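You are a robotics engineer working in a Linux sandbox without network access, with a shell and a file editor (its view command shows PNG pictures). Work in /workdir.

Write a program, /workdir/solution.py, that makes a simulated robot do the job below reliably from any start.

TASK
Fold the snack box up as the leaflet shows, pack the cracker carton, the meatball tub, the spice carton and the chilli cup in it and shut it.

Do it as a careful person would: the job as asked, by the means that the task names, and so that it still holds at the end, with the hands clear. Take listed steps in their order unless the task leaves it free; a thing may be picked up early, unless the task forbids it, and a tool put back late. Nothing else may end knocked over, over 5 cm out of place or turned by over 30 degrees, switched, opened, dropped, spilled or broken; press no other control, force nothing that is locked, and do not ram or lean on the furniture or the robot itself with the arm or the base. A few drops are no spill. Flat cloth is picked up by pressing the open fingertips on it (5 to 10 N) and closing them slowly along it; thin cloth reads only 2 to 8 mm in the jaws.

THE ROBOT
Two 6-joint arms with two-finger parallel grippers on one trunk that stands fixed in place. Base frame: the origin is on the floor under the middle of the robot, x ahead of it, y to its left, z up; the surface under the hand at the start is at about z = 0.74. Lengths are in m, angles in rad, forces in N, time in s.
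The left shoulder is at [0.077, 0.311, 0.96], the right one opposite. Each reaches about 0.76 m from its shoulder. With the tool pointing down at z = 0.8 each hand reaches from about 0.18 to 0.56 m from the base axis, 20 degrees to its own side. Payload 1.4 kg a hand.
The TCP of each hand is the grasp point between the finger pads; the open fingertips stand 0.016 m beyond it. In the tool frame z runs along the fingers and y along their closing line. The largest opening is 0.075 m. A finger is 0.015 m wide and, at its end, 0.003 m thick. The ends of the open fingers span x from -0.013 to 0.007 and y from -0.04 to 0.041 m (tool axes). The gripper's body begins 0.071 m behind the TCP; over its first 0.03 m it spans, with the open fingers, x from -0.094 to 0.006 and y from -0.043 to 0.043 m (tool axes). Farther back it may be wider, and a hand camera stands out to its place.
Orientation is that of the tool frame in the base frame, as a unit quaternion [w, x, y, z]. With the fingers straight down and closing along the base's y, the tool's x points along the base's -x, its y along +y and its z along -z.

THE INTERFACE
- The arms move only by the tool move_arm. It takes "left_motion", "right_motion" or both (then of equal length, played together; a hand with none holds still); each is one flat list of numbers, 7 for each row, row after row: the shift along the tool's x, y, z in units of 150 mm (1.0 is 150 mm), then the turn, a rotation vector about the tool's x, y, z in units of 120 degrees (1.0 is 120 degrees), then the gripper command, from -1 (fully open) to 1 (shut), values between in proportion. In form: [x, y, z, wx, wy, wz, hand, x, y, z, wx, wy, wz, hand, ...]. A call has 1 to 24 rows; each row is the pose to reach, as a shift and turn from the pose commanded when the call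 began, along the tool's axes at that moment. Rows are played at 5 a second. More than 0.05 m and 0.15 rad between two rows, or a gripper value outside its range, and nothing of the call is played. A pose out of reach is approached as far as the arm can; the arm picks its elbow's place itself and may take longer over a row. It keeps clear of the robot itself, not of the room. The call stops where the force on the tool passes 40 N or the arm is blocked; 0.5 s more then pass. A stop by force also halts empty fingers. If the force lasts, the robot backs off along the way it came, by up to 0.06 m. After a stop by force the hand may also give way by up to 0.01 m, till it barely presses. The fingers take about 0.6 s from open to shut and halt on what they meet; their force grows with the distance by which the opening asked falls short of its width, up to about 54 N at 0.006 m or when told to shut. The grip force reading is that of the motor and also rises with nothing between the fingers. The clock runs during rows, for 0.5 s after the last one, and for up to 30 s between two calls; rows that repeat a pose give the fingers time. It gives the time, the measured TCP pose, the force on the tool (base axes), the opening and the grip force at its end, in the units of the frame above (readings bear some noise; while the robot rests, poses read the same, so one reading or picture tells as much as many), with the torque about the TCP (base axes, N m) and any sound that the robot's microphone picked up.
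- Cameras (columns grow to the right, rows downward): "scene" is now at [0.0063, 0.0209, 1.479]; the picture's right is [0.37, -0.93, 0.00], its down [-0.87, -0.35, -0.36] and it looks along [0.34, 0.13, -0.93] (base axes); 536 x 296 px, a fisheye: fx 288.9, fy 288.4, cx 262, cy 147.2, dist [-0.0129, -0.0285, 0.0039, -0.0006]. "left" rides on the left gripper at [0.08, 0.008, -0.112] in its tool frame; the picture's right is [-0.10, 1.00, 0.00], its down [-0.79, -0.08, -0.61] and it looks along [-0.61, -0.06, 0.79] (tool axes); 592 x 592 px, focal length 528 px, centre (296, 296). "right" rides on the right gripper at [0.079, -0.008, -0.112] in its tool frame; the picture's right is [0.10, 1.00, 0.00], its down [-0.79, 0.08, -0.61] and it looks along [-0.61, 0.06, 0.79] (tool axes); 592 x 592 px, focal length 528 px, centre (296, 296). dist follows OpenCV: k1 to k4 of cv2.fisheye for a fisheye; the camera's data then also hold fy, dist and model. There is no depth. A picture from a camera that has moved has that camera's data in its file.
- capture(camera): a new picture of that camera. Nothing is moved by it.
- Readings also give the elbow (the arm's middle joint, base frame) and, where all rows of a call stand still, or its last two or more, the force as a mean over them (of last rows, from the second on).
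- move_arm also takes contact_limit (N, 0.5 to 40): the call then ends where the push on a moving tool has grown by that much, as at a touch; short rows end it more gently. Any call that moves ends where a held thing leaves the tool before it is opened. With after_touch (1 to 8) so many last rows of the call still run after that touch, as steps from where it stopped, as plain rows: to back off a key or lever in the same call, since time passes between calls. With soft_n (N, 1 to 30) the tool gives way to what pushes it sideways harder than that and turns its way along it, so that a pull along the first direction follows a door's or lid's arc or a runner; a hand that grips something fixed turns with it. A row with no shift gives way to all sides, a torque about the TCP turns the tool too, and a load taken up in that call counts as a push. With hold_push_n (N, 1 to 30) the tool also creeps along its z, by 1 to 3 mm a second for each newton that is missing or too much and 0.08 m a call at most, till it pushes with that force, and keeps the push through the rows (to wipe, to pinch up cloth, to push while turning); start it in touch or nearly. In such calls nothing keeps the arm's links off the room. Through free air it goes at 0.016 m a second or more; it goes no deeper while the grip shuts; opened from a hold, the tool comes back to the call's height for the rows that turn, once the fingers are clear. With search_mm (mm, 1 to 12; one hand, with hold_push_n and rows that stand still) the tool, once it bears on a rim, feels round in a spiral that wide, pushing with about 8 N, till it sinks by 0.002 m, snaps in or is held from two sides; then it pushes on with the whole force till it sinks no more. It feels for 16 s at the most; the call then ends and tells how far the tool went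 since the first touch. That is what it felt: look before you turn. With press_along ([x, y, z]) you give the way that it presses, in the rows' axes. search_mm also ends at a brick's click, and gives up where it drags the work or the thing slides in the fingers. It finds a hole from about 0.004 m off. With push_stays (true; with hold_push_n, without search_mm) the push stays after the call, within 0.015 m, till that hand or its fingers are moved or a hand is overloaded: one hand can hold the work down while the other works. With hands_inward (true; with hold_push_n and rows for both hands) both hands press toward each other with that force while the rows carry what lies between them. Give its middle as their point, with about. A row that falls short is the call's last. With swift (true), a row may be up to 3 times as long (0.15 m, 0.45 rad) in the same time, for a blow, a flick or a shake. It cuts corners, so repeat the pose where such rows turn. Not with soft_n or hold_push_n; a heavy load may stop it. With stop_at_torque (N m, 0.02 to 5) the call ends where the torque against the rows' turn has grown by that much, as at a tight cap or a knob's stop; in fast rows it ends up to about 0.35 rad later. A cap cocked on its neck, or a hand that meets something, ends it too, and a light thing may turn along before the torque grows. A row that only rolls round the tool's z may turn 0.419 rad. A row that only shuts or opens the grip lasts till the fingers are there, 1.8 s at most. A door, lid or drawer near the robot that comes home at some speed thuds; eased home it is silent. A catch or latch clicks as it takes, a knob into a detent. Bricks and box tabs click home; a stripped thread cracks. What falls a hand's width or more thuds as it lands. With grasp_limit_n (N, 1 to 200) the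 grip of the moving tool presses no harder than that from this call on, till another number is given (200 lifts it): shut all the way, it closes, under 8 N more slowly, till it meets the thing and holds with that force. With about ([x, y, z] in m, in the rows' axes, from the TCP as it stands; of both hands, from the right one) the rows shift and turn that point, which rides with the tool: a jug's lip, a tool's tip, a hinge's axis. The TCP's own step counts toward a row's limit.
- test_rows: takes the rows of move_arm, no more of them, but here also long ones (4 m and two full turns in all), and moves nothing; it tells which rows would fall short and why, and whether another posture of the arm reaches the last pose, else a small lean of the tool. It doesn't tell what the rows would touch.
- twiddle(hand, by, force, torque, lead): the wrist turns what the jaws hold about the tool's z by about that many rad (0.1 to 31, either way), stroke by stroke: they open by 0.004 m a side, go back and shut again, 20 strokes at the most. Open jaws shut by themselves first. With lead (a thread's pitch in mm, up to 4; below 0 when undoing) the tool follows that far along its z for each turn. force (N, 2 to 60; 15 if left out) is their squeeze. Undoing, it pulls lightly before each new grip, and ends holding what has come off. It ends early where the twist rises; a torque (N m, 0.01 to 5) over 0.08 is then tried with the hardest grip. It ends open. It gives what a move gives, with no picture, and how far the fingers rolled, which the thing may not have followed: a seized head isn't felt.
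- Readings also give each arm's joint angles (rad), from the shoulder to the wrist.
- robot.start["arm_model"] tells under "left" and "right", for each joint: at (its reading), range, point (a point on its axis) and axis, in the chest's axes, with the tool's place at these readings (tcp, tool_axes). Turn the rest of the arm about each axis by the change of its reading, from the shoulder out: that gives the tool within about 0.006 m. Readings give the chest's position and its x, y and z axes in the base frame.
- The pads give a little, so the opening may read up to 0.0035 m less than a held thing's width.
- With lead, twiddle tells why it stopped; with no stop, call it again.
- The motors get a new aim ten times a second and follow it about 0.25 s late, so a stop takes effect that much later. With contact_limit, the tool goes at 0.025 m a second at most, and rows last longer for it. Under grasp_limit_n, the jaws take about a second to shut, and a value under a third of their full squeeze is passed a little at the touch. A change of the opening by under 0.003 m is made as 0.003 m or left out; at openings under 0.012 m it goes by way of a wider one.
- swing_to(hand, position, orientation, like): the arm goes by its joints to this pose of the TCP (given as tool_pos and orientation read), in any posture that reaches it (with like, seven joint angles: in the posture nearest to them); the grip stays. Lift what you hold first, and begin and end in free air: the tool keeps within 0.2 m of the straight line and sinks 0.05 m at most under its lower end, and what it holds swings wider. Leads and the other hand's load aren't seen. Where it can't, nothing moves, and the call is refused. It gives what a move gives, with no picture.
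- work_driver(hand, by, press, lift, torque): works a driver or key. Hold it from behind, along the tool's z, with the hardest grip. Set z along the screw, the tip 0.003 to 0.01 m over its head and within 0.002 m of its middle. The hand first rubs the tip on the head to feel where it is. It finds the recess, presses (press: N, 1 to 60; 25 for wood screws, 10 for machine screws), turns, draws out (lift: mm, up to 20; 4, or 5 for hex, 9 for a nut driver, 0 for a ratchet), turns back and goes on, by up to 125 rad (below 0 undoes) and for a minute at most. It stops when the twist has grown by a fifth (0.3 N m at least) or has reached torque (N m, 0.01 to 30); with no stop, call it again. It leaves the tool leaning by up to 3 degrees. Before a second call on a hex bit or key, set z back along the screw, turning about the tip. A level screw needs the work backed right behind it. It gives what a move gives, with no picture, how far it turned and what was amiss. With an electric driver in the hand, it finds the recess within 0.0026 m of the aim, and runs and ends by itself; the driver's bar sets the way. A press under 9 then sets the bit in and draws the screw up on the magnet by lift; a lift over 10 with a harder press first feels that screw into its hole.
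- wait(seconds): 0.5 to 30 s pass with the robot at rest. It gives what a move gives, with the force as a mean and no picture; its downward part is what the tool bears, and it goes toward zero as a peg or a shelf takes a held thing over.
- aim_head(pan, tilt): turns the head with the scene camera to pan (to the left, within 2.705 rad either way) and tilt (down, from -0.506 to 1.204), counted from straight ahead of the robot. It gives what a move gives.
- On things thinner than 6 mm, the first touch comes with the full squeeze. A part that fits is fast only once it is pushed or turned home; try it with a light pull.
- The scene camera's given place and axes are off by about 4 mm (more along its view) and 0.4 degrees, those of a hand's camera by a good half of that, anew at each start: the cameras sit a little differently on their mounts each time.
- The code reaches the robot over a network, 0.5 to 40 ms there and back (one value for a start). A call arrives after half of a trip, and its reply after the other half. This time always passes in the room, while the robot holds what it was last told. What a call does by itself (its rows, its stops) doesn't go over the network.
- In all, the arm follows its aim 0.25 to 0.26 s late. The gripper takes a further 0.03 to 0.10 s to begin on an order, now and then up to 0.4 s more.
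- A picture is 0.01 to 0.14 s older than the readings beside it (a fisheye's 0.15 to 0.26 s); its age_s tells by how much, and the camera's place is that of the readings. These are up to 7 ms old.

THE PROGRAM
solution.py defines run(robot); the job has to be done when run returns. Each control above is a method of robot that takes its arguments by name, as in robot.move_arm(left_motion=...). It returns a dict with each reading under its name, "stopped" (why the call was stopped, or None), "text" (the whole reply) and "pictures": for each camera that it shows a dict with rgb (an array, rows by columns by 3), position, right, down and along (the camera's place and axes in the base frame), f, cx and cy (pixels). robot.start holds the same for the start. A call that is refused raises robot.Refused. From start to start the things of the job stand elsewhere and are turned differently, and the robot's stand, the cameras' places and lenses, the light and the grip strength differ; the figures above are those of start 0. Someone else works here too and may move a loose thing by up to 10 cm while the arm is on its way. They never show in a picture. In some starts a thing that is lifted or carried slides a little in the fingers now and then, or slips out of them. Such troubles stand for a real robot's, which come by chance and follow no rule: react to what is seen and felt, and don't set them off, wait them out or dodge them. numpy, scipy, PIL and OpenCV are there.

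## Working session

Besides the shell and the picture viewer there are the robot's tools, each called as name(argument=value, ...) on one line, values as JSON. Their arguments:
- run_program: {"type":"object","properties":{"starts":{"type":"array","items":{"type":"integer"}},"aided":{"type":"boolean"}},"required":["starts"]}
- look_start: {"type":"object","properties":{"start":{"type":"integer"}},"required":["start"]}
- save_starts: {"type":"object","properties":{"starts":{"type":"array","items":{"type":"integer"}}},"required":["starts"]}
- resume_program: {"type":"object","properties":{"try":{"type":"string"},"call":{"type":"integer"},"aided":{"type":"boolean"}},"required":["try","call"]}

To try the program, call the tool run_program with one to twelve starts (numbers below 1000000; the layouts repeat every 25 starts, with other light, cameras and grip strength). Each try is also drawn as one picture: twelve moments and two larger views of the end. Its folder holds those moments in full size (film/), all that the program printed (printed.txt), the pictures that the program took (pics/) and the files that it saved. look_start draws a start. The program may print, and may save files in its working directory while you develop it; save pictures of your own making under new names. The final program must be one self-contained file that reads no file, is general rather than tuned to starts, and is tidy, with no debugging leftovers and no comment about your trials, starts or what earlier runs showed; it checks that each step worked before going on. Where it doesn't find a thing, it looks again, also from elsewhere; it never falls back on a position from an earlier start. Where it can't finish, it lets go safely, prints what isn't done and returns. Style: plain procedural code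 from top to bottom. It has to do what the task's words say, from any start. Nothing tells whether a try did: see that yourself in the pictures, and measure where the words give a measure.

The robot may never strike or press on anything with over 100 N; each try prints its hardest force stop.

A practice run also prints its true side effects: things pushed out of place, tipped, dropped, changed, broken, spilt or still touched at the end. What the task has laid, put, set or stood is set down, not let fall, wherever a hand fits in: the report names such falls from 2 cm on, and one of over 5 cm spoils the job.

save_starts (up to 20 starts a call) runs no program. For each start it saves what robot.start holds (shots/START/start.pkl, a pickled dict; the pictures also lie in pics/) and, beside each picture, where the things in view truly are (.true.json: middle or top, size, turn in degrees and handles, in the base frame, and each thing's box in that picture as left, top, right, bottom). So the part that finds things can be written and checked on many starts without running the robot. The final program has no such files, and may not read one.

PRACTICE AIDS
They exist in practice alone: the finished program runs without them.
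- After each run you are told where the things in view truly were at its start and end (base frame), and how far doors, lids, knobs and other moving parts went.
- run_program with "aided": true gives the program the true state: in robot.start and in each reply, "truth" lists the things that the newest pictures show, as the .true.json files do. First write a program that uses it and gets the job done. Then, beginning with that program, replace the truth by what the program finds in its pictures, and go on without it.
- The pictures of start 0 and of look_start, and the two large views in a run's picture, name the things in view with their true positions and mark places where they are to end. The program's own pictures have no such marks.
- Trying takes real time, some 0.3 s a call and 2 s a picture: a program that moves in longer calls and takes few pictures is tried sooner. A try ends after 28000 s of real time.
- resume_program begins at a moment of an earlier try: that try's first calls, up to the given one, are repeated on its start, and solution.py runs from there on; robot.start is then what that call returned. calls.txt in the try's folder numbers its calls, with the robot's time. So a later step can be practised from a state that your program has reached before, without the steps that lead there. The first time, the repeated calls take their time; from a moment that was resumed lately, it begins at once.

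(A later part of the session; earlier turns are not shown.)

View /workdir/tmp/a.png

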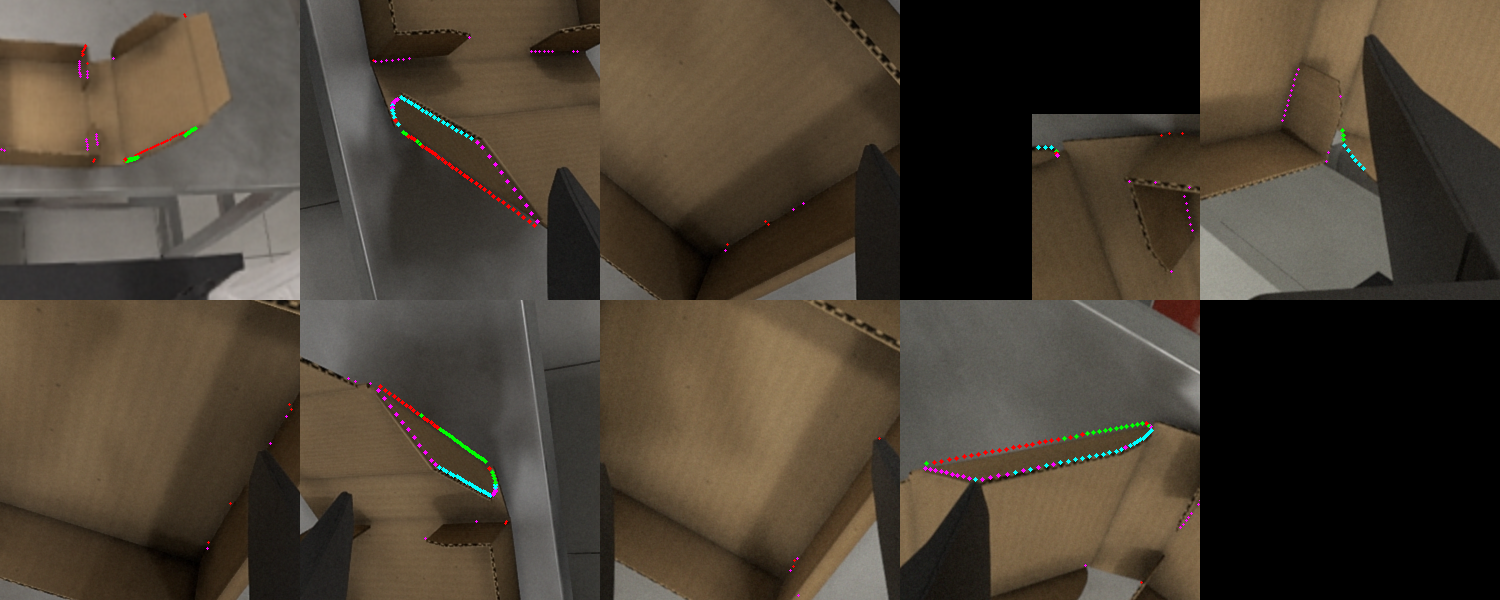

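```bash
cd /workdir && python3 tools/lv.py 108 31 838 895 "BW,L,LF,Wf,Wn" lr | cut -c1-200; echo; python3 tools/lv.py 108 48 824 880 "BW,L,LF,Wf,Wn" lr | cut -c1-200
```

```text
838 158>swing:110 |r -11 -164 32 (-1 -1 0) F 0.4 0.8 -0.5 w8.0 g0 | BW=30 L=38 LF=56 Wf=91 Wn=91 b 384 -152 3
840 158>set_jaws: |l -35 42 127 (-4 1 -1) F 0.1 0.1 0.4 w55.9 g0 | BW=30 L=38 LF=56 Wf=91 Wn=91 b 384 -152 3
841 158>swing:110 |l 4 71 83 w0.0 g12 | BW=30 L=38 LF=56 Wf=91 Wn=91 b 384 -152 3
842 158>swing:110 |l 9 77 94 (-1 1 -4) F -0.1 0.5 0.6 w0.0 g12 | BW=30 L=38 LF=56 Wf=91 Wn=91 b 384 -152 3
844 158>press:30 |l 8 77 68 (-2 1 0) F 0.1 -0.1 0.0 w0.0 g12 | BW=30 L=38 LF=56 Wf=91 Wn=91 b 384 -152 3
845 158>press:31 |l 8 75 50 (-2 -1 0) F -0.0 -1.1 -12.6 w0.0 g12 | BW=30 L=38 LF=56 Wf=91 Wn=91 b 384 -153 3
846 158>press:32 |l 7 75 50 (-0 -0 0) F 0.0 -2.0 -13.2 w0.0 g11 | BW=30 L=38 LF=56 Wf=91 Wn=91 b 384 -153 3
847 158>lower_lid |r -12 -135 18 (-2 -0 -3) F -0.1 -0.3 0.5 w8.0 g0 | BW=30 L=38 LF=56 Wf=91 Wn=91 b 384 -153 3
848 158>shove:351 |l 7 75 50 (-0 -0 0) F -0.0 -2.0 -13.4 w0.0 g11 |r -12 -124 25 (-2 -7 -0) F 2.3 5.1 -2.7 w7.8 g0 | BW=39 L=37 LF=56 Wf=91 Wn=91 b 384 -153 3
849 158>shove:351 |l 7 75 50 (-0 -0 -0) F 0.1 -3.0 -13.8 w0.0 g12 |r -12 -121 28 (-2 -4 2) F 1.4 5.1 -2.7 w8.0 g0 | BW=44 L=37 LF=56 Wf=91 Wn=91 b 384 -153 3
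850 158>shove:351 |l 7 75 51 (-0 -0 1) F 0.0 -3.3 -14.3 w0.0 g11 |r -13 -120 30 (-3 -2 4) F 2.2 5.9 -3.4 w8.0 g0 | BW=47 L=37 LF=56 Wf=91 Wn=91 b 384 -153 3
851 158>shove:351 |l 7 75 50 (-1 -0 0) F -0.0 -3.3 -14.3 w0.0 g12 |r -12 -117 31 (-2 0 6) F 1.6 5.7 -3.9 w8.2 g1 | BW=52 L=37 LF=56 Wf=91 Wn=91 b 384 -153 3
852 158>shove:351 |l 7 75 50 (-1 -0 0) F 0.1 -3.8 -14.4 w0.0 g11 |r -13 -111 35 (-3 2 5) F 1.4 4.5 -2.9 w8.0 g0 | BW=60 L=37 LF=56 Wf=91 Wn=91 b 384 -153 3
853 158>shove:351 |l 7 75 51 (-1 -0 0) F 0.1 -3.9 -14.3 w0.0 g12 |r -13 -108 37 (-3 2 3) F 1.5 4.4 -2.7 w8.0 g1 | BW=64 L=37 LF=56 Wf=91 Wn=91 b 384 -153 3
854 158>shove:351 |l 7 75 50 (-1 -0 0) F -0.0 -3.4 -14.5 w0.0 g11 |r -12 -103 39 (-2 2 2) F 0.7 3.0 -1.4 w8.0 g0 | BW=70 L=37 LF=56 Wf=91 Wn=91 b 384 -153 3
855 158>shove:351 |l 7 75 51 (-1 -0 0) F 0.1 -3.4 -14.3 w0.0 g11 |r -12 -100 40 (-2 1 0) F 1.3 3.6 -1.5 w8.0 g0 | BW=74 L=37 LF=56 Wf=91 Wn=91 b 384 -153 3
856 158>shove:351 |l 7 75 51 (-1 -0 1) F 0.1 -3.3 -14.3 w0.0 g12 |r -13 -95 38 (-3 1 -4) F -0.3 2.0 0.1 w7.8 g0 | BW=79 L=37 LF=56 Wf=91 Wn=91 b 384 -153 3
857 158>shove:351 |l 7 75 51 (-1 -0 0) F -0.0 -2.9 -14.1 w0.0 g11 |r -13 -91 39 (-3 -1 -5) F -0.0 2.5 -0.1 w7.8 g0 | BW=84 L=37 LF=56 Wf=91 Wn=91 b 384 -153 3
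858 158>shove:351 |l 7 75 50 (-1 -0 0) F 0.1 -3.1 -14.0 w0.0 g12 |r -11 -86 39 (-1 -1 -5) F -0.5 2.4 0.2 w7.8 g0 | BW=90 L=37 LF=56 Wf=91 Wn=91 b 384 -153 3
859 158>lower_lid |l 7 75 50 (-1 0 0) F 0.2 -3.6 -14.1 w0.0 g12 |r -9 -93 28 (1 -8 -12) F -0.1 4.0 -1.1 w19.7 g0 | BW=90 L=38 LF=56 Wf=91 Wn=91 b 384 -153 3
860 158>lower_lid |l 7 75 51 (-1 1 1) F 0.1 -3.7 -14.3 w0.0 g12 |r -10 -103 21 (-0 -18 -18) F 0.1 5.9 0.1 w34.3 g0 | BW=90 L=38 LF=56 Wf=91 Wn=91 b 384 -152 3
861 158>lower_lid |l 7 77 50 (-0 2 0) F 0.1 -4.0 -14.6 w0.0 g12 |r -10 -116 20 (-0 -31 -19) F 1.7 9.4 -1.5 w49.5 g0 | BW=91 L=38 LF=56 Wf=91 Wn=91 b 384 -152 3
862 158>lower_lid |l 8 78 50 (0 3 -1) F 0.0 -4.6 -14.9 w0.0 g12 |r -8 -124 21 (2 -39 -18) F 1.0 9.8 -1.1 w58.7 g0 | BW=91 L=38 LF=56 Wf=91 Wn=91 b 385 -150 4
863 158>lower_lid |l 8 78 50 (0 3 -1) F -0.0 -4.7 -14.9 w0.0 g12 |r -9 -129 24 (1 -44 -15) F 1.1 10.5 -1.5 w60.5 g0 | BW=91 L=38 LF=56 Wf=91 Wn=91 b 385 -149 4
864 158>lower_lid |r -9 -130 22 (3 -45 -13) F 1.6 11.6 0.9 w62.6 g0 | BW=91 L=38 LF=56 Wf=91 Wn=91 b 386 -148 4
865 158>lower_lid |l -14 111 97 (-2 1 -3) F -0.1 0.8 0.8 w0.0 g12 | BW=71 L=43 LF=56 Wf=91 Wn=91 b 386 -98 -1
866 158>work:328 |l -14 92 95 (-2 0 1) F -0.5 2.0 1.1 w0.0 g12 |r -15 -84 35 (-3 1 0) F -0.0 1.0 0.6 w63.6 g0 | BW=70 L=44 LF=56 Wf=91 Wn=91 b 385 -97 -2
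867 158>work:328 |l -15 95 94 (-3 3 0) F -0.2 0.7 0.4 w0.0 g11 |r -12 -83 35 (-0 2 0) F -0.4 0.3 1.3 w63.6 g0 | BW=70 L=44 LF=56 Wf=91 Wn=91 b 385 -97 -2
868 158>work:328 |l -15 93 93 (-3 1 -1) F -0.1 0.8 0.8 w0.0 g12 |r -12 -84 35 (-0 1 0) F -0.5 0.2 1.3 w63.6 g0 | BW=70 L=44 LF=56 Wf=91 Wn=91 b 385 -97 -2
869 158>work:328 |l -12 94 94 (-0 2 0) F -0.2 0.5 0.3 w0.0 g11 |r -12 -84 35 (-0 1 0) F -0.4 0.1 1.1 w63.6 g0 | BW=70 L=44 LF=56 Wf=91 Wn=91 b 385 -97 -2
870 158>work:328 |l -15 85 86 (-3 1 -0) F -0.2 0.4 0.3 w0.0 g12 |r -13 -84 36 (-1 1 1) F -0.1 0.2 0.7 w63.6 g0 | BW=69 L=44 LF=56 Wf=91 Wn=91 b 385 -97 -2
871 158>work:328 |l -14 86 86 (-2 2 -0) F -0.3 0.4 0.2 w0.0 g12 |r -11 -85 35 (1 0 0) F -0.4 -0.1 1.0 w63.6 g0 | BW=69 L=44 LF=56 Wf=91 Wn=91 b 385 -97 -2
872 158>work:328 |l -15 75 81 (-3 1 -0) F -0.2 0.7 0.4 w0.0 g11 |r -12 -85 35 (0 0 0) F -0.6 -0.3 1.2 w63.6 g0 | BW=69 L=44 LF=56 Wf=91 Wn=91 b 385 -97 -2
873 158>work:328 |l -13 76 81 (-1 2 -0) F -0.2 -0.3 0.0 w0.0 g12 |r -12 -85 36 (-0 0 1) F 0.3 0.6 -0.2 w63.6 g0 | BW=69 L=44 LF=56 Wf=91 Wn=91 b 385 -97 -2
874 158>work:328 |l -16 63 79 (-4 -1 -0) F -0.5 2.3 1.5 w0.0 g12 |r -10 -84 35 (2 1 0) F -0.2 0.1 0.5 w63.6 g0 | BW=69 L=46 LF=56 Wf=91 Wn=91 b 385 -97 -2
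875 158>work:328 |l -16 68 78 (-4 4 -1) F -0.3 1.3 1.4 w0.0 g12 |r -12 -84 35 (0 1 -0) F -0.4 -0.2 0.8 w63.6 g0 | BW=68 L=46 LF=56 Wf=91 Wn=91 b 385 -96 -2
876 158>work:328 |l -13 65 81 (-1 1 2) F -0.2 0.5 0.7 w0.0 g11 |r -12 -85 35 (0 0 -0) F -0.5 -0.4 0.9 w63.6 g0 | BW=68 L=46 LF=56 Wf=91 Wn=91 b 385 -96 -2
877 158>work:328 |l -13 55 80 (-1 -1 2) F 0.0 0.0 0.1 w0.0 g12 |r -13 -85 34 (-1 0 -1) F -0.7 -0.7 1.3 w63.6 g0 | BW=68 L=47 LF=56 Wf=91 Wn=91 b 385 -96 -2
878 158>work:328 |l -13 54 70 (-1 -0 0) F -0.4 1.1 1.3 w0.0 g12 |r -14 -86 35 (-2 -1 0) F 0.1 0.3 -0.1 w63.6 g0 | BW=68 L=47 LF=56 Wf=91 Wn=91 b 385 -96 -2
879 158>shut_lid: |l -14 62 58 (-2 5 -4) F -0.0 0.4 0.2 w0.0 g12 |r -13 -37 63 (-1 -10 -5) F 1.2 3.0 -3.9 w67.7 g0 | BW=66 L=55 LF=55 Wf=91 Wn=91 b 385 -96 -2
880 158>shut_lid: |l -15 61 52 (-3 4 -4) F 0.1 0.3 0.5 w0.0 g12 |r -13 -38 60 (-1 -13 -2) F 2.1 5.2 -9.7 w67.7 g0 | BW=65 L=59 LF=55 Wf=91 Wn=91 b 385 -96 -2
881 158>shut_lid: |l -12 62 50 (0 5 -2) F 0.0 -0.2 -0.7 w0.0 g11 |r -24 -41 37 (-12 -17 -21) F -0.3 -0.2 -0.3 w67.5 g0 | BW=48 L=41 LF=55 Wf=91 Wn=91 b 387 -78 -5
882 158>shut_lid: |l -14 62 47 (-2 5 -3) F 0.2 0.2 -0.2 w0.0 g12 |r -26 -44 32 (-14 -21 -23) F 0.1 1.1 -2.9 w67.5 g0 | BW=48 L=41 LF=55 Wf=91 Wn=91 b 387 -78 -5
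883 158>shut_lid: |l -13 72 46 (-1 3 -6) F -0.0 0.8 1.3 w0.0 g11 |r -26 -42 32 (-14 -19 -21) F 0.3 1.6 -2.9 w67.5 g0 | BW=48 L=41 LF=55 Wf=91 Wn=91 b 387 -78 -5
884 158>shut_lid: |l -12 76 55 (-0 0 -3) F -0.1 0.7 1.0 w0.0 g12 |r -27 -41 32 (-15 -18 -21) F 0.3 2.0 -3.1 w67.5 g0 | BW=48 L=41 LF=55 Wf=91 Wn=91 b 387 -78 -5
885 158>shut_lid: |l -13 77 64 (-1 1 -4) F -0.1 0.7 1.1 w0.0 g11 |r -27 -41 32 (-15 -18 -21) F 0.3 2.0 -3.1 w67.5 g0 | BW=48 L=41 LF=55 Wf=91 Wn=91 b 387 -78 -5
886 158>shut_lid: |l -2 97 96 (-2 2 -4) F -0.0 0.7 1.0 w0.0 g12 | BW=48 L=41 LF=55 Wf=91 Wn=91 b 387 -78 -5
887 158>shut_lid: |l -2 60 103 (-2 2 -2) F -0.2 1.2 1.3 w0.0 g11 | BW=48 L=41 LF=54 Wf=91 Wn=91 b 387 -78 -5
888 158>shut_lid: |l -14 85 15 (-14 27 -37) F -0.6 1.3 -1.5 w0.0 g12 | BW=48 L=41 LF=54 Wf=91 Wn=91 b 387 -78 -5
889 158>shut_lid: |r -12 -62 112 (-0 1 -1) F 0.0 -0.5 0.7 w67.5 g0 | BW=49 L=40 LF=54 Wf=91 Wn=91 b 388 -72 -5
890 158>let_go:70 |l -13 85 10 (2 -4 -2) F 0.1 1.5 0.7 w0.0 g12 | BW=49 L=40 LF=54 Wf=91 Wn=91 b 388 -72 -5
891 158>let_go:74 |l -22 101 56 (-2 0 -3) F -0.0 1.4 1.5 w0.0 g12 | BW=49 L=40 LF=54 Wf=91 Wn=91 b 388 -72 -5

824 158>swing:110 |r -11 -159 34 (-1 3 1) F -0.8 -1.7 1.4 w8.5 g0 | BW=34 L=36 LF=56 Wf=91 Wn=90 b 374 -178 4
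826 158>set_jaws: |l -38 93 153 (-1 1 -3) F -0.3 0.0 1.4 w60.0 g0 | BW=34 L=36 LF=56 Wf=91 Wn=90 b 374 -178 4
827 158>swing:110 |l 10 76 96 (0 -0 -1) F 0.1 -0.1 0.1 w0.0 g0 | BW=34 L=36 LF=56 Wf=91 Wn=90 b 374 -178 4
829 158>press:30 |l 10 75 68 (-0 -1 0) F 0.0 0.2 0.3 w0.0 g0 | BW=34 L=36 LF=56 Wf=91 Wn=90 b 374 -178 4
830 158>press:31 |l 9 74 52 (-1 -2 2) F 0.2 -2.0 -12.7 w0.0 g0 | BW=34 L=36 LF=56 Wf=91 Wn=90 b 374 -179 4
831 158>press:32 |l 9 74 52 (-0 -0 0) F 0.1 -2.1 -13.0 w0.0 g0 | BW=34 L=36 LF=56 Wf=91 Wn=90 b 374 -179 4
832 158>lower_lid |r -12 -134 22 (-2 1 -0) F 0.2 -0.1 0.1 w8.5 g0 | BW=34 L=36 LF=56 Wf=91 Wn=90 b 374 -179 4
833 158>shove:351 |l 9 74 52 (-0 -0 0) F 0.2 -2.7 -13.2 w0.0 g0 |r -11 -122 28 (-1 -5 1) F 0.9 3.3 -2.0 w8.5 g0 | BW=46 L=35 LF=56 Wf=91 Wn=90 b 374 -179 4
834 158>shove:351 |l 9 74 52 (-0 -0 1) F 0.2 -3.0 -13.4 w0.0 g0 |r -11 -118 30 (-1 -2 4) F 0.7 3.4 -2.6 w8.5 g0 | BW=52 L=35 LF=56 Wf=91 Wn=90 b 374 -179 4
835 158>shove:351 |l 9 74 52 (-0 -0 0) F 0.1 -3.1 -13.4 w0.0 g0 |r -11 -118 30 (-1 -1 4) F 0.8 3.7 -2.6 w8.5 g0 | BW=52 L=35 LF=56 Wf=91 Wn=90 b 374 -179 4
836 158>shove:351 |l 9 74 52 (-0 -0 0) F 0.1 -3.2 -13.7 w0.0 g0 |r -11 -117 31 (-1 -0 5) F 0.6 3.8 -2.7 w8.5 g1 | BW=54 L=35 LF=56 Wf=91 Wn=90 b 374 -179 4
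837 158>shove:351 |l 9 74 52 (-0 -0 1) F 0.1 -3.3 -13.7 w0.0 g0 |r -11 -111 35 (-1 2 4) F 0.6 3.3 -2.5 w8.5 g0 | BW=62 L=35 LF=56 Wf=91 Wn=90 b 374 -179 4
838 158>shove:351 |l 9 74 52 (-0 -0 0) F 0.1 -3.1 -13.8 w0.0 g0 |r -11 -109 36 (-1 1 2) F 0.9 3.3 -2.0 w8.4 g0 | BW=65 L=35 LF=56 Wf=91 Wn=90 b 374 -179 4
839 158>shove:351 |l 9 74 52 (-0 -0 1) F 0.1 -3.4 -13.6 w0.0 g0 |r -11 -103 38 (-1 2 1) F 0.1 2.0 -0.8 w8.4 g0 | BW=71 L=35 LF=56 Wf=91 Wn=90 b 374 -179 4
840 158>shove:351 |l 8 74 51 (-1 -0 -0) F -0.0 -2.7 -13.5 w0.0 g0 |r -11 -101 39 (-1 -0 -1) F 0.3 2.4 -0.5 w8.4 g0 | BW=75 L=35 LF=56 Wf=91 Wn=90 b 374 -179 4
841 158>shove:351 |l 8 74 52 (-1 -0 0) F 0.1 -2.9 -13.5 w0.0 g0 |r -10 -95 41 (-0 0 -1) F 0.1 2.0 -0.5 w8.4 g0 | BW=82 L=35 LF=56 Wf=91 Wn=90 b 374 -179 4
842 158>shove:351 |l 9 74 52 (-0 -0 0) F 0.1 -2.9 -13.5 w0.0 g0 |r -11 -91 42 (-1 -1 -2) F 0.5 2.8 -0.9 w8.4 g0 | BW=86 L=35 LF=56 Wf=91 Wn=90 b 374 -179 4
843 158>shove:351 |l 9 74 52 (-0 -0 0) F 0.2 -3.4 -13.6 w0.0 g0 |r -10 -87 42 (-0 -2 -2) F 0.3 3.1 -0.8 w8.4 g0 | BW=90 L=36 LF=56 Wf=91 Wn=90 b 374 -179 4
844 158>lower_lid |l 9 74 52 (-0 -1 0) F 0.1 -3.1 -13.5 w0.0 g0 |r -10 -90 37 (-0 -5 -2) F 0.2 4.1 -3.4 w20.6 g0 | BW=91 L=44 LF=56 Wf=91 Wn=90 b 374 -179 4
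845 158>lower_lid |l 9 74 52 (-0 -0 0) F 0.1 -3.3 -13.5 w0.0 g0 |r -11 -89 33 (-1 -4 -6) F -0.5 2.1 -1.3 w35.5 g0 | BW=90 L=57 LF=56 Wf=91 Wn=90 b 374 -179 4
846 158>lower_lid |l 9 74 52 (-0 -1 1) F 0.1 -3.0 -13.3 w0.0 g0 |r -13 -84 35 (-3 1 -4) F -0.6 0.6 -0.6 w50.4 g0 | BW=90 L=58 LF=56 Wf=91 Wn=90 b 374 -179 4
847 158>lower_lid |l 9 74 52 (-0 -0 0) F 0.1 -3.0 -13.3 w0.0 g0 |r -14 -83 35 (-4 2 -4) F -0.3 0.9 -0.7 w60.4 g0 | BW=90 L=62 LF=56 Wf=91 Wn=90 b 374 -179 4
848 158>lower_lid |l 9 74 52 (0 -0 0) F -0.0 -2.8 -13.5 w0.0 g0 |r -14 -83 38 (-4 2 -2) F -0.2 1.3 -1.3 w60.4 g0 | BW=90 L=67 LF=56 Wf=91 Wn=90 b 374 -179 4
849 158>lower_lid |r -13 -83 37 (-1 2 2) F 0.1 1.2 -0.6 w64.5 g0 | BW=90 L=64 LF=56 Wf=91 Wn=90 b 374 -179 4
850 158>lower_lid |l -14 110 96 (-2 0 -4) F -0.1 1.7 1.2 w0.0 g0 | BW=90 L=64 LF=56 Wf=91 Wn=90 b 374 -178 4
851 158>work:328 |l -12 94 95 (0 2 1) F -0.2 0.8 0.5 w0.0 g0 |r -13 -83 36 (-1 2 1) F 0.3 0.9 -1.4 w64.5 g0 | BW=90 L=65 LF=56 Wf=91 Wn=90 b 374 -178 4
852 158>work:328 |l -16 88 82 (-4 4 -4) F 0.0 0.7 0.2 w0.0 g0 |r -13 -83 35 (-1 2 0) F -0.1 -0.0 -0.5 w64.5 g0 | BW=90 L=66 LF=56 Wf=91 Wn=90 b 374 -178 4
853 158>work:328 |l -14 87 82 (-2 3 -4) F -0.0 0.5 0.7 w0.0 g0 |r -13 -85 35 (-1 0 -0) F -0.3 -0.4 -0.4 w64.5 g0 | BW=90 L=66 LF=56 Wf=91 Wn=90 b 374 -178 4
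854 158>work:328 |l -14 87 82 (-2 3 -4) F 0.0 0.1 0.8 w0.0 g0 |r -12 -84 35 (-0 1 -0) F -0.5 -0.8 -0.2 w64.5 g0 | BW=90 L=66 LF=56 Wf=91 Wn=90 b 374 -178 4
855 158>work:328 |l -14 85 85 (-2 1 -1) F 0.3 -0.3 0.5 w0.0 g0 |r -12 -86 36 (-0 -1 1) F 0.2 0.1 -1.8 w64.5 g0 | BW=89 L=66 LF=56 Wf=91 Wn=90 b 374 -178 4
856 158>work:328 |l -14 79 75 (-2 5 -6) F 0.5 -1.5 0.9 w0.0 g0 |r -12 -84 35 (-0 1 0) F -0.2 -0.4 -1.0 w64.5 g1 | BW=89 L=66 LF=72 Wf=91 Wn=90 b 374 -178 4
857 158>work:328 |l -13 75 78 (-1 1 -3) F 0.5 -1.0 1.6 w0.0 g0 |r -13 -87 36 (-1 -2 1) F 0.5 0.7 -3.3 w64.5 g0 | BW=88 L=66 LF=75 Wf=91 Wn=90 b 375 -178 4
858 158>work:328 |l -13 76 78 (-1 2 -3) F 0.5 -0.9 2.1 w0.0 g0 |r -13 -86 36 (-1 -1 1) F 0.8 1.1 -4.4 w64.5 g1 | BW=88 L=66 LF=75 Wf=91 Wn=90 b 375 -178 4
859 158>work:328 |l -13 76 78 (-1 2 -3) F 0.6 -1.1 2.4 w0.0 g0 |r -12 -85 36 (-0 -0 1) F 0.9 1.2 -5.2 w64.5 g0 | BW=89 L=66 LF=75 Wf=91 Wn=90 b 375 -178 4
860 158>work:328 |l -11 69 75 (1 5 -4) F 0.5 -2.2 2.1 w0.0 g0 |r -11 -85 36 (1 0 1) F 0.8 1.1 -5.4 w64.6 g1 | BW=89 L=64 LF=88 Wf=91 Wn=90 b 376 -177 3
861 158>work:328 |l -11 67 76 (1 3 -3) F 0.4 -2.7 2.1 w0.0 g0 |r -11 -84 36 (1 1 1) F 0.6 0.7 -5.4 w64.6 g1 | BW=90 L=63 LF=91 Wf=91 Wn=90 b 376 -177 3
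862 158>work:328 |l -11 66 78 (1 2 -1) F 0.3 -3.1 2.0 w0.0 g0 |r -11 -84 37 (1 1 2) F 0.5 0.6 -6.1 w64.6 g1 | BW=90 L=62 LF=93 Wf=91 Wn=90 b 376 -177 3
863 158>work:328 |l -11 57 75 (1 1 -3) F 0.6 -3.1 1.7 w0.0 g0 |r -11 -84 37 (1 1 2) F 0.4 0.4 -5.8 w64.6 g1 | BW=91 L=60 LF=108 Wf=91 Wn=90 b 376 -177 3
864 158>work:328 |l -11 57 75 (1 1 -3) F 0.7 -3.2 1.6 w0.0 g0 |r -11 -84 37 (1 1 2) F 0.3 0.2 -5.9 w64.6 g2 | BW=90 L=61 LF=108 Wf=91 Wn=90 b 376 -177 3
865 158>work:328 |l -11 57 75 (1 1 -3) F 0.8 -3.0 1.8 w0.0 g0 |r -11 -85 37 (1 0 2) F 0.4 0.3 -6.2 w64.6 g1 | BW=90 L=61 LF=109 Wf=91 Wn=90 b 376 -177 3
866 158>work:328 |l -11 53 73 (1 -1 3) F 0.6 -2.8 1.4 w0.0 g0 |r -11 -84 37 (1 1 2) F 0.3 0.2 -6.0 w64.6 g1 | BW=90 L=61 LF=116 Wf=91 Wn=90 b 376 -177 3
867 158>work:328 |l -11 53 71 (1 -1 1) F 0.6 -2.5 1.2 w0.0 g0 |r -11 -85 36 (1 0 1) F 0.2 0.1 -5.8 w64.6 g1 | BW=90 L=62 LF=116 Wf=91 Wn=90 b 376 -177 3
868 158>shut_lid: |l -13 59 58 (-1 2 -4) F -0.1 -2.0 1.0 w0.0 g0 |r -12 -25 74 (0 3 6) F 0.7 3.2 -4.8 w67.6 g0 | BW=91 L=67 LF=118 Wf=91 Wn=90 b 375 -172 3
869 158>shut_lid: |l -13 61 47 (-1 4 -9) F -0.2 -1.7 2.1 w0.0 g0 |r -12 -24 69 (-0 1 7) F 0.6 3.5 -7.8 w67.6 g0 | BW=91 L=71 LF=117 Wf=91 Wn=90 b 375 -172 3
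870 158>shut_lid: |l -14 63 45 (-2 6 -7) F -0.1 -2.6 1.3 w0.0 g0 |r -12 -23 63 (-0 1 5) F 0.8 3.8 -10.1 w67.8 g1 | BW=90 L=77 LF=120 Wf=91 Wn=90 b 375 -172 3
871 158>shut_lid: |l -14 65 44 (-2 8 -6) F 0.0 -4.0 0.2 w0.0 g0 |r -13 -22 60 (-1 1 5) F 1.3 4.5 -13.8 w67.8 g1 | BW=90 L=80 LF=118 Wf=91 Wn=90 b 375 -172 3
872 158>shut_lid: |l -12 68 45 (0 -2 -7) F -0.6 0.8 3.5 w0.0 g0 |r -13 -23 59 (-1 0 6) F 1.4 3.6 -13.9 w67.9 g2 | BW=90 L=82 LF=118 Wf=91 Wn=90 b 374 -171 3
873 158>shut_lid: |l -14 77 47 (-2 1 -11) F -0.3 1.9 3.7 w0.0 g0 |r -14 -20 57 (-2 3 4) F 0.6 0.2 -10.8 w67.9 g2 | BW=87 L=87 LF=115 Wf=91 Wn=90 b 373 -165 3
874 158>shut_lid: |l -15 82 52 (-3 6 -16) F -0.0 1.4 3.8 w0.0 g0 |r -14 -20 55 (-2 3 2) F 0.5 -0.0 -10.5 w67.9 g2 | BW=87 L=88 LF=104 Wf=91 Wn=90 b 372 -165 3
875 158>shut_lid: |l -2 95 95 (-2 0 -5) F -0.1 1.1 1.8 w0.0 g0 | BW=88 L=95 LF=85 Wf=91 Wn=89 b 373 -165 3
876 158>shut_lid: |l -1 58 103 (-1 0 -2) F -0.1 0.5 0.8 w0.0 g0 | BW=88 L=95 LF=85 Wf=91 Wn=89 b 373 -165 3
877 158>shut_lid: |l -5 67 46 (-5 9 -6) F 0.3 -1.9 -10.7 w0.0 g0 | BW=88 L=95 LF=85 Wf=91 Wn=89 b 373 -165 3
878 158>shut_lid: |r -11 -64 113 (1 -1 0) F 0.1 0.4 -0.7 w67.6 g0 | BW=88 L=95 LF=85 Wf=91 Wn=89 b 373 -165 3
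879 158>let_go:70 |l -4 66 49 (1 -2 3) F 0.2 -0.7 -1.3 w0.0 g0 | BW=88 L=95 LF=85 Wf=91 Wn=89 b 373 -165 3
880 158>let_go:74 |l -10 78 91 (-2 -2 -1) F -0.1 0.6 0.9 w0.0 g0 | BW=88 L=95 LF=85 Wf=91 Wn=89 b 373 -165 3
```

```bash
cd /workdir && python3 tools/lv.py 108 34 858 880 "BW,L,LF" lr | cut -c1-170 | sed 's/158>//; s/ g[0-9]*//g'; echo; python3 tools/lv.py 108 31 1244 1272 "BW,L,LF" lr | cut -c1-170| sed 's/158>//; s/ g[0-9]*//g'; echo;  python3 tools/lv.py 108 31 1316 1330 "BW,L,LF" lr | cut -c1-170| sed 's/158>//; s/ g[0-9]*//g'
```

```text
858 shove:351 |l 10 73 53 (-0 -0 0) F 0.1 -3.8 -14.2 w0.0 |r -13 -101 38 (-3 1 -2) F -0.5 2.4 0.0 w7.7 | BW=75 L=40 LF=58 b 379 -159 2
859 shove:351 |l 10 73 53 (0 -0 1) F 0.1 -3.5 -14.0 w0.0 |r -13 -97 36 (-3 -0 -6) F -0.3 2.6 0.1 w7.7 | BW=79 L=40 LF=58 b 379 -159 2
860 shove:351 |l 10 73 53 (-0 -0 0) F 0.1 -3.4 -14.0 w0.0 |r -12 -92 38 (-2 -2 -6) F 0.1 3.1 -0.1 w7.7 | BW=85 L=40 LF=58 b 379 -159 2
861 shove:351 |l 10 73 53 (-0 -0 0) F 0.1 -3.4 -14.0 w0.0 |r -12 -88 38 (-2 -3 -6) F 0.7 4.1 -0.4 w7.7 | BW=90 L=40 LF=58 b 379 -159 2
862 lower_lid |l 10 74 53 (-0 -0 0) F 0.1 -3.7 -14.0 w0.0 |r -10 -95 27 (0 -10 -12) F -0.2 4.9 -1.0 w19.4 | BW=90 L=40 LF=58 b 379 -159 2
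863 lower_lid |l 10 75 53 (0 1 0) F 0.1 -4.1 -14.3 w0.0 |r -10 -106 20 (-0 -21 -20) F 0.8 7.2 -0.4 w34.8 | BW=91 L=40 LF=58 b 379 -159 2
864 lower_lid |l 10 77 53 (-0 3 0) F 0.3 -5.4 -15.4 w0.0 |r -10 -118 20 (-0 -33 -19) F 1.6 9.9 -1.9 w49.1 | BW=91 L=40 LF=58 b 379 -158 2
865 lower_lid |l 11 79 52 (1 5 -1) F 0.3 -6.4 -16.0 w0.0 |r -9 -126 21 (1 -41 -19) F 1.1 10.5 -0.4 w59.2 | BW=91 L=40 LF=58 b 380 -155 3
866 lower_lid |l 11 79 52 (1 5 -1) F 0.3 -6.3 -16.0 w0.0 |r -10 -130 24 (0 -45 -15) F 1.1 11.0 -1.1 w61.0 | BW=91 L=40 LF=58 b 381 -154 3
867 lower_lid |r -10 -132 22 (2 -47 -13) F 2.0 12.0 0.5 w62.9 | BW=91 L=40 LF=58 b 381 -153 3
868 lower_lid |l -11 119 86 (1 9 -14) F -0.9 -0.1 1.8 w0.2 | BW=76 L=50 LF=58 b 355 -102 4
869 work:328 |l -10 95 95 (2 3 1) F -1.0 -2.2 0.7 w0.2 |r -12 -85 35 (0 0 -0) F 0.2 1.3 -0.3 w63.9 | BW=90 L=58 LF=58 b 358 -121 3
870 work:328 |l -12 93 93 (0 1 -1) F -1.0 -2.4 0.6 w0.2 |r -14 -84 35 (-2 1 -0) F 0.3 1.2 -0.5 w63.9 | BW=90 L=60 LF=58 b 356 -124 3
871 work:328 |l -14 87 82 (-2 3 -4) F -0.9 -2.6 1.2 w0.2 |r -13 -85 35 (-1 0 -0) F 0.3 1.1 -0.4 w63.9 | BW=90 L=64 LF=58 b 354 -135 3
872 work:328 |l -13 84 85 (-1 0 -1) F -1.0 -2.0 1.6 w0.2 |r -12 -85 35 (0 0 -0) F 0.1 0.9 -0.1 w63.9 | BW=90 L=66 LF=58 b 354 -136 3
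873 work:328 |l -14 78 79 (-2 4 -2) F -0.8 -3.3 0.6 w0.2 |r -11 -87 36 (1 -2 1) F 0.6 2.0 -1.4 w63.9 | BW=90 L=68 LF=61 b 355 -144 3
874 work:328 |l -14 78 78 (-2 4 -3) F -0.7 -3.9 0.2 w0.2 |r -11 -85 36 (1 -0 1) F 0.6 2.2 -1.8 w63.9 | BW=90 L=67 LF=62 b 355 -145 3
875 work:328 |l -14 78 78 (-2 4 -3) F -0.5 -4.8 -0.1 w0.2 |r -11 -85 36 (1 -0 1) F 0.5 2.3 -2.1 w63.9 | BW=90 L=67 LF=62 b 354 -145 3
876 work:328 |l -14 78 77 (-2 4 -4) F -0.3 -5.2 -0.1 w0.2 |r -11 -85 36 (1 -0 1) F 0.6 2.6 -2.8 w63.9 | BW=91 L=67 LF=62 b 354 -145 3
877 work:328 |l -15 75 66 (-3 11 -13) F -0.3 -4.7 0.9 w0.2 |r -10 -86 35 (2 -1 0) F 0.3 2.6 -3.1 w63.8 | BW=91 L=65 LF=73 b 355 -151 4
878 work:328 |l -15 75 67 (-3 11 -12) F -0.3 -5.1 1.8 w0.2 |r -10 -86 35 (2 -1 0) F 0.2 2.9 -3.7 w63.9 | BW=91 L=64 LF=74 b 355 -151 4
879 work:328 |l -15 74 68 (-3 10 -11) F -0.2 -5.3 2.2 w0.2 |r -10 -86 35 (2 -1 0) F 0.1 3.1 -4.4 w63.8 | BW=91 L=64 LF=74 b 355 -151 4
880 work:328 |l -15 74 68 (-3 10 -11) F -0.1 -5.1 2.3 w0.2 |r -10 -87 35 (2 -2 0) F 0.1 3.1 -4.5 w63.9 | BW=91 L=65 LF=73 b 355 -151 4

1244 lower_lid |l 6 77 50 (-0 -0 0) F 0.1 -3.5 -13.9 w0.0 |r -12 -92 30 (-2 -7 -10) F -0.4 3.5 -0.4 w19.6 | BW=90 L=48 LF=56 b 374 -160 2
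1245 lower_lid |l 6 78 50 (-0 0 0) F 0.0 -3.6 -14.5 w0.0 |r -12 -101 23 (-2 -16 -16) F -0.1 5.4 0.2 w35.0 | BW=90 L=48 LF=56 b 373 -159 1
1246 lower_lid |l 6 79 50 (-0 2 1) F 0.1 -4.3 -14.3 w0.0 |r -10 -112 23 (0 -27 -16) F 1.0 8.4 -1.5 w49.5 | BW=91 L=49 LF=56 b 374 -157 2
1247 lower_lid |l 5 79 43 (-1 1 -7) F -0.5 -1.3 -11.3 w0.0 |r -16 -83 33 (-6 2 -7) F -0.6 0.4 1.1 w60.4 | BW=84 L=63 LF=56 b 373 -142 1
1248 lower_lid |l 6 79 43 (-0 2 -6) F -0.6 -1.6 -11.4 w0.0 |r -17 -80 36 (-7 5 -4) F -0.6 0.3 -0.1 w60.4 | BW=85 L=67 LF=56 b 373 -142 1
1249 lower_lid |r -12 -79 37 (-0 6 2) F 0.1 0.3 -0.6 w64.4 | BW=83 L=65 LF=56 b 373 -142 1
1250 lower_lid |l -12 110 99 (0 0 -1) F 0.0 0.1 0.1 w0.0 | BW=83 L=64 LF=56 b 372 -139 1
1251 work:328 |l -13 92 93 (-1 0 -1) F -0.0 0.4 0.3 w0.0 |r -12 -82 36 (0 3 1) F 0.2 -0.3 -1.1 w64.4 | BW=83 L=64 LF=56 b 372 -139 1
1252 work:328 |l -11 93 94 (1 1 0) F -0.0 -0.8 -0.4 w0.0 |r -12 -83 35 (0 2 -0) F -0.3 -1.3 -0.1 w64.4 | BW=83 L=65 LF=56 b 372 -139 1
1253 work:328 |l -11 83 86 (1 -1 -0) F 0.1 -1.0 -0.4 w0.0 |r -11 -87 35 (1 -2 0) F 0.5 0.1 -1.6 w64.4 | BW=83 L=64 LF=56 b 372 -139 1
1254 work:328 |l -11 77 78 (1 3 -3) F 0.1 -2.0 -0.9 w0.0 |r -11 -85 35 (1 -0 -0) F 0.4 0.1 -1.4 w64.4 | BW=83 L=64 LF=61 b 372 -139 1
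1255 work:328 |l -11 76 79 (1 2 -2) F 0.0 -2.9 -1.1 w0.0 |r -11 -85 35 (1 -0 0) F 0.0 -0.2 -0.6 w64.3 | BW=83 L=64 LF=62 b 372 -139 1
1256 work:328 |l -11 66 78 (1 2 -1) F -0.5 -2.4 -0.6 w0.0 |r -12 -88 36 (-0 -3 1) F 0.8 1.2 -3.1 w64.4 | BW=81 L=61 LF=79 b 372 -139 1
1257 work:328 |l -11 62 71 (1 6 -7) F -1.0 -1.9 0.8 w0.0 |r -12 -87 36 (-0 -2 1) F 1.4 2.4 -5.4 w64.4 | BW=81 L=60 LF=92 b 372 -139 1
1258 work:328 |l -12 61 75 (0 5 -3) F -1.1 -3.0 0.8 w0.0 |r -12 -87 36 (-0 -2 1) F 1.6 2.8 -6.1 w64.4 | BW=83 L=58 LF=93 b 372 -139 1
1259 work:328 |l -11 58 77 (1 2 -1) F -1.1 -3.4 0.7 w0.0 |r -12 -86 37 (0 -1 2) F 1.5 2.5 -6.3 w64.4 | BW=84 L=55 LF=98 b 372 -139 1
1260 work:328 |l -12 52 74 (0 -2 4) F -1.2 -3.6 0.3 w0.0 |r -12 -85 37 (0 -0 2) F 1.4 2.4 -6.7 w64.4 | BW=86 L=52 LF=110 b 372 -139 1
1261 work:328 |l -12 52 74 (-0 -2 4) F -1.1 -3.7 -0.3 w0.0 |r -12 -85 37 (0 -0 2) F 1.4 2.2 -6.8 w64.4 | BW=85 L=53 LF=111 b 372 -139 1
1262 work:328 |l -12 52 73 (-0 -2 3) F -1.0 -3.6 -0.6 w0.0 |r -12 -85 37 (0 -0 2) F 1.3 2.1 -6.9 w64.4 | BW=85 L=53 LF=111 b 372 -139 1
1263 work:328 |l -13 53 71 (-1 -1 1) F -0.9 -3.5 -0.8 w0.0 |r -12 -86 37 (0 -1 2) F 1.1 1.9 -6.5 w64.4 | BW=84 L=55 LF=111 b 372 -139 1
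1264 shut_lid: |l -11 56 63 (1 -1 1) F -0.2 -3.4 0.1 w0.0 |r -11 -25 77 (1 3 9) F 1.6 6.3 -7.0 w68.3 | BW=87 L=54 LF=122 b 373 -133 1
1265 shut_lid: |l -12 57 55 (0 0 -1) F -0.1 -3.1 0.5 w0.0 |r -11 -21 72 (1 4 10) F 1.6 6.0 -10.3 w68.7 | BW=90 L=57 LF=133 b 373 -133 1
1266 shut_lid: |l -12 62 47 (-0 5 -5) F -0.0 -3.6 0.4 w0.0 |r -12 -20 70 (0 4 12) F 2.3 7.3 -14.5 w68.7 | BW=90 L=61 LF=128 b 373 -133 1
1267 shut_lid: |l -12 63 47 (0 6 -3) F 0.0 -4.8 -0.5 w0.0 |r -12 -19 69 (0 4 14) F 2.8 8.4 -18.0 w68.7 | BW=90 L=60 LF=128 b 373 -132 1
1268 shut_lid: |r -12 -84 36 (0 1 1) F 0.0 -0.0 -0.2 w64.3 | BW=83 L=63 LF=121 b 373 -138 0
1269 shut_lid: |l -11 120 100 (1 -0 0) F 0.0 -0.4 -0.3 w0.0 | BW=82 L=61 LF=71 b 373 -138 0
1270 let_go:74 |l -14 134 145 (1 1 -1) F 0.1 -0.3 -0.3 w0.0 | BW=82 L=62 LF=71 b 373 -138 0
1271 let_go:74 |r -20 -72 102 (-2 1 1) F 0.1 -0.3 0.5 w64.4 | BW=60 L=58 LF=71 b 372 -137 0

1316 work:328 |l -12 58 78 (-0 2 -0) F -0.2 -1.9 -0.4 w0.0 |r -12 -87 35 (-0 -2 -0) F 0.4 1.2 -2.3 w64.4 | BW=85 L=74 LF=107 b 373 -137 0
1317 work:328 |l -13 55 73 (-1 1 3) F -0.3 -2.3 -0.9 w0.0 |r -12 -86 34 (-0 -1 -1) F 0.6 1.5 -2.4 w64.4 | BW=85 L=74 LF=115 b 373 -138 0
1318 work:328 |l -14 55 70 (-2 1 0) F -0.2 -2.3 -0.9 w0.0 |r -12 -86 34 (0 -1 -1) F 0.2 1.3 -1.7 w64.4 | BW=85 L=74 LF=114 b 373 -138 0
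1319 shut_lid: |l -13 60 59 (-1 3 -3) F 0.1 -2.5 0.1 w0.0 |r -13 -29 69 (-1 -1 1) F 0.1 3.2 -3.2 w68.3 | BW=88 L=76 LF=112 b 373 -139 1
1320 shut_lid: |l -16 63 50 (-4 6 -6) F -0.0 -2.3 1.3 w0.0 |r -13 -27 61 (-1 -2 -1) F 0.6 3.8 -6.2 w68.5 | BW=88 L=84 LF=110 b 373 -139 1
1321 shut_lid: |l -16 63 48 (-4 6 -4) F 0.3 -3.3 0.3 w0.0 |r -13 -27 59 (-1 -3 1) F 0.9 5.0 -9.8 w68.7 | BW=89 L=85 LF=110 b 373 -139 1
1322 shut_lid: |l -16 63 47 (-4 6 -3) F 0.5 -4.1 -0.7 w0.0 |r -13 -25 57 (-1 -3 2) F 2.0 6.6 -14.2 w68.7 | BW=90 L=84 LF=115 b 373 -139 1
1323 shut_lid: |l -13 66 49 (-1 -3 -3) F -0.1 0.7 2.1 w0.0 |r -13 -25 57 (-1 -2 4) F 1.7 5.2 -14.1 w68.7 | BW=90 L=84 LF=116 b 373 -138 1
1324 shut_lid: |l -13 75 60 (-1 -1 2) F 0.2 -0.4 -0.4 w0.0 |r -13 -25 57 (-1 -3 4) F 1.7 4.2 -14.1 w68.9 | BW=90 L=84 LF=116 b 373 -138 1
1325 shut_lid: |l -13 76 67 (-1 -0 -1) F 0.2 -0.1 0.0 w0.0 |r -13 -25 57 (-1 -3 4) F 1.7 4.1 -14.1 w68.9 | BW=90 L=84 LF=116 b 373 -138 1
1326 shut_lid: |l -1 95 98 (-1 -0 -2) F -0.3 1.3 1.5 w0.0 | BW=90 L=84 LF=116 b 373 -138 1
1327 shut_lid: |l -1 57 106 (-1 -1 1) F 0.1 -0.3 -0.3 w0.0 | BW=90 L=84 LF=116 b 373 -138 1
1328 shut_lid: |l -4 61 63 (-4 3 11) F 0.8 -3.4 -14.1 w0.0 | BW=90 L=84 LF=117 b 373 -138 1
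1329 shut_lid: |r -12 -62 113 (-0 1 0) F 0.4 0.3 -0.7 w68.5 | BW=90 L=84 LF=120 b 373 -138 1
1330 let_go:70 |l -3 56 68 (1 -4 6) F 0.6 -0.2 -2.1 w0.0 | BW=87 L=87 LF=116 b 373 -138 1
```

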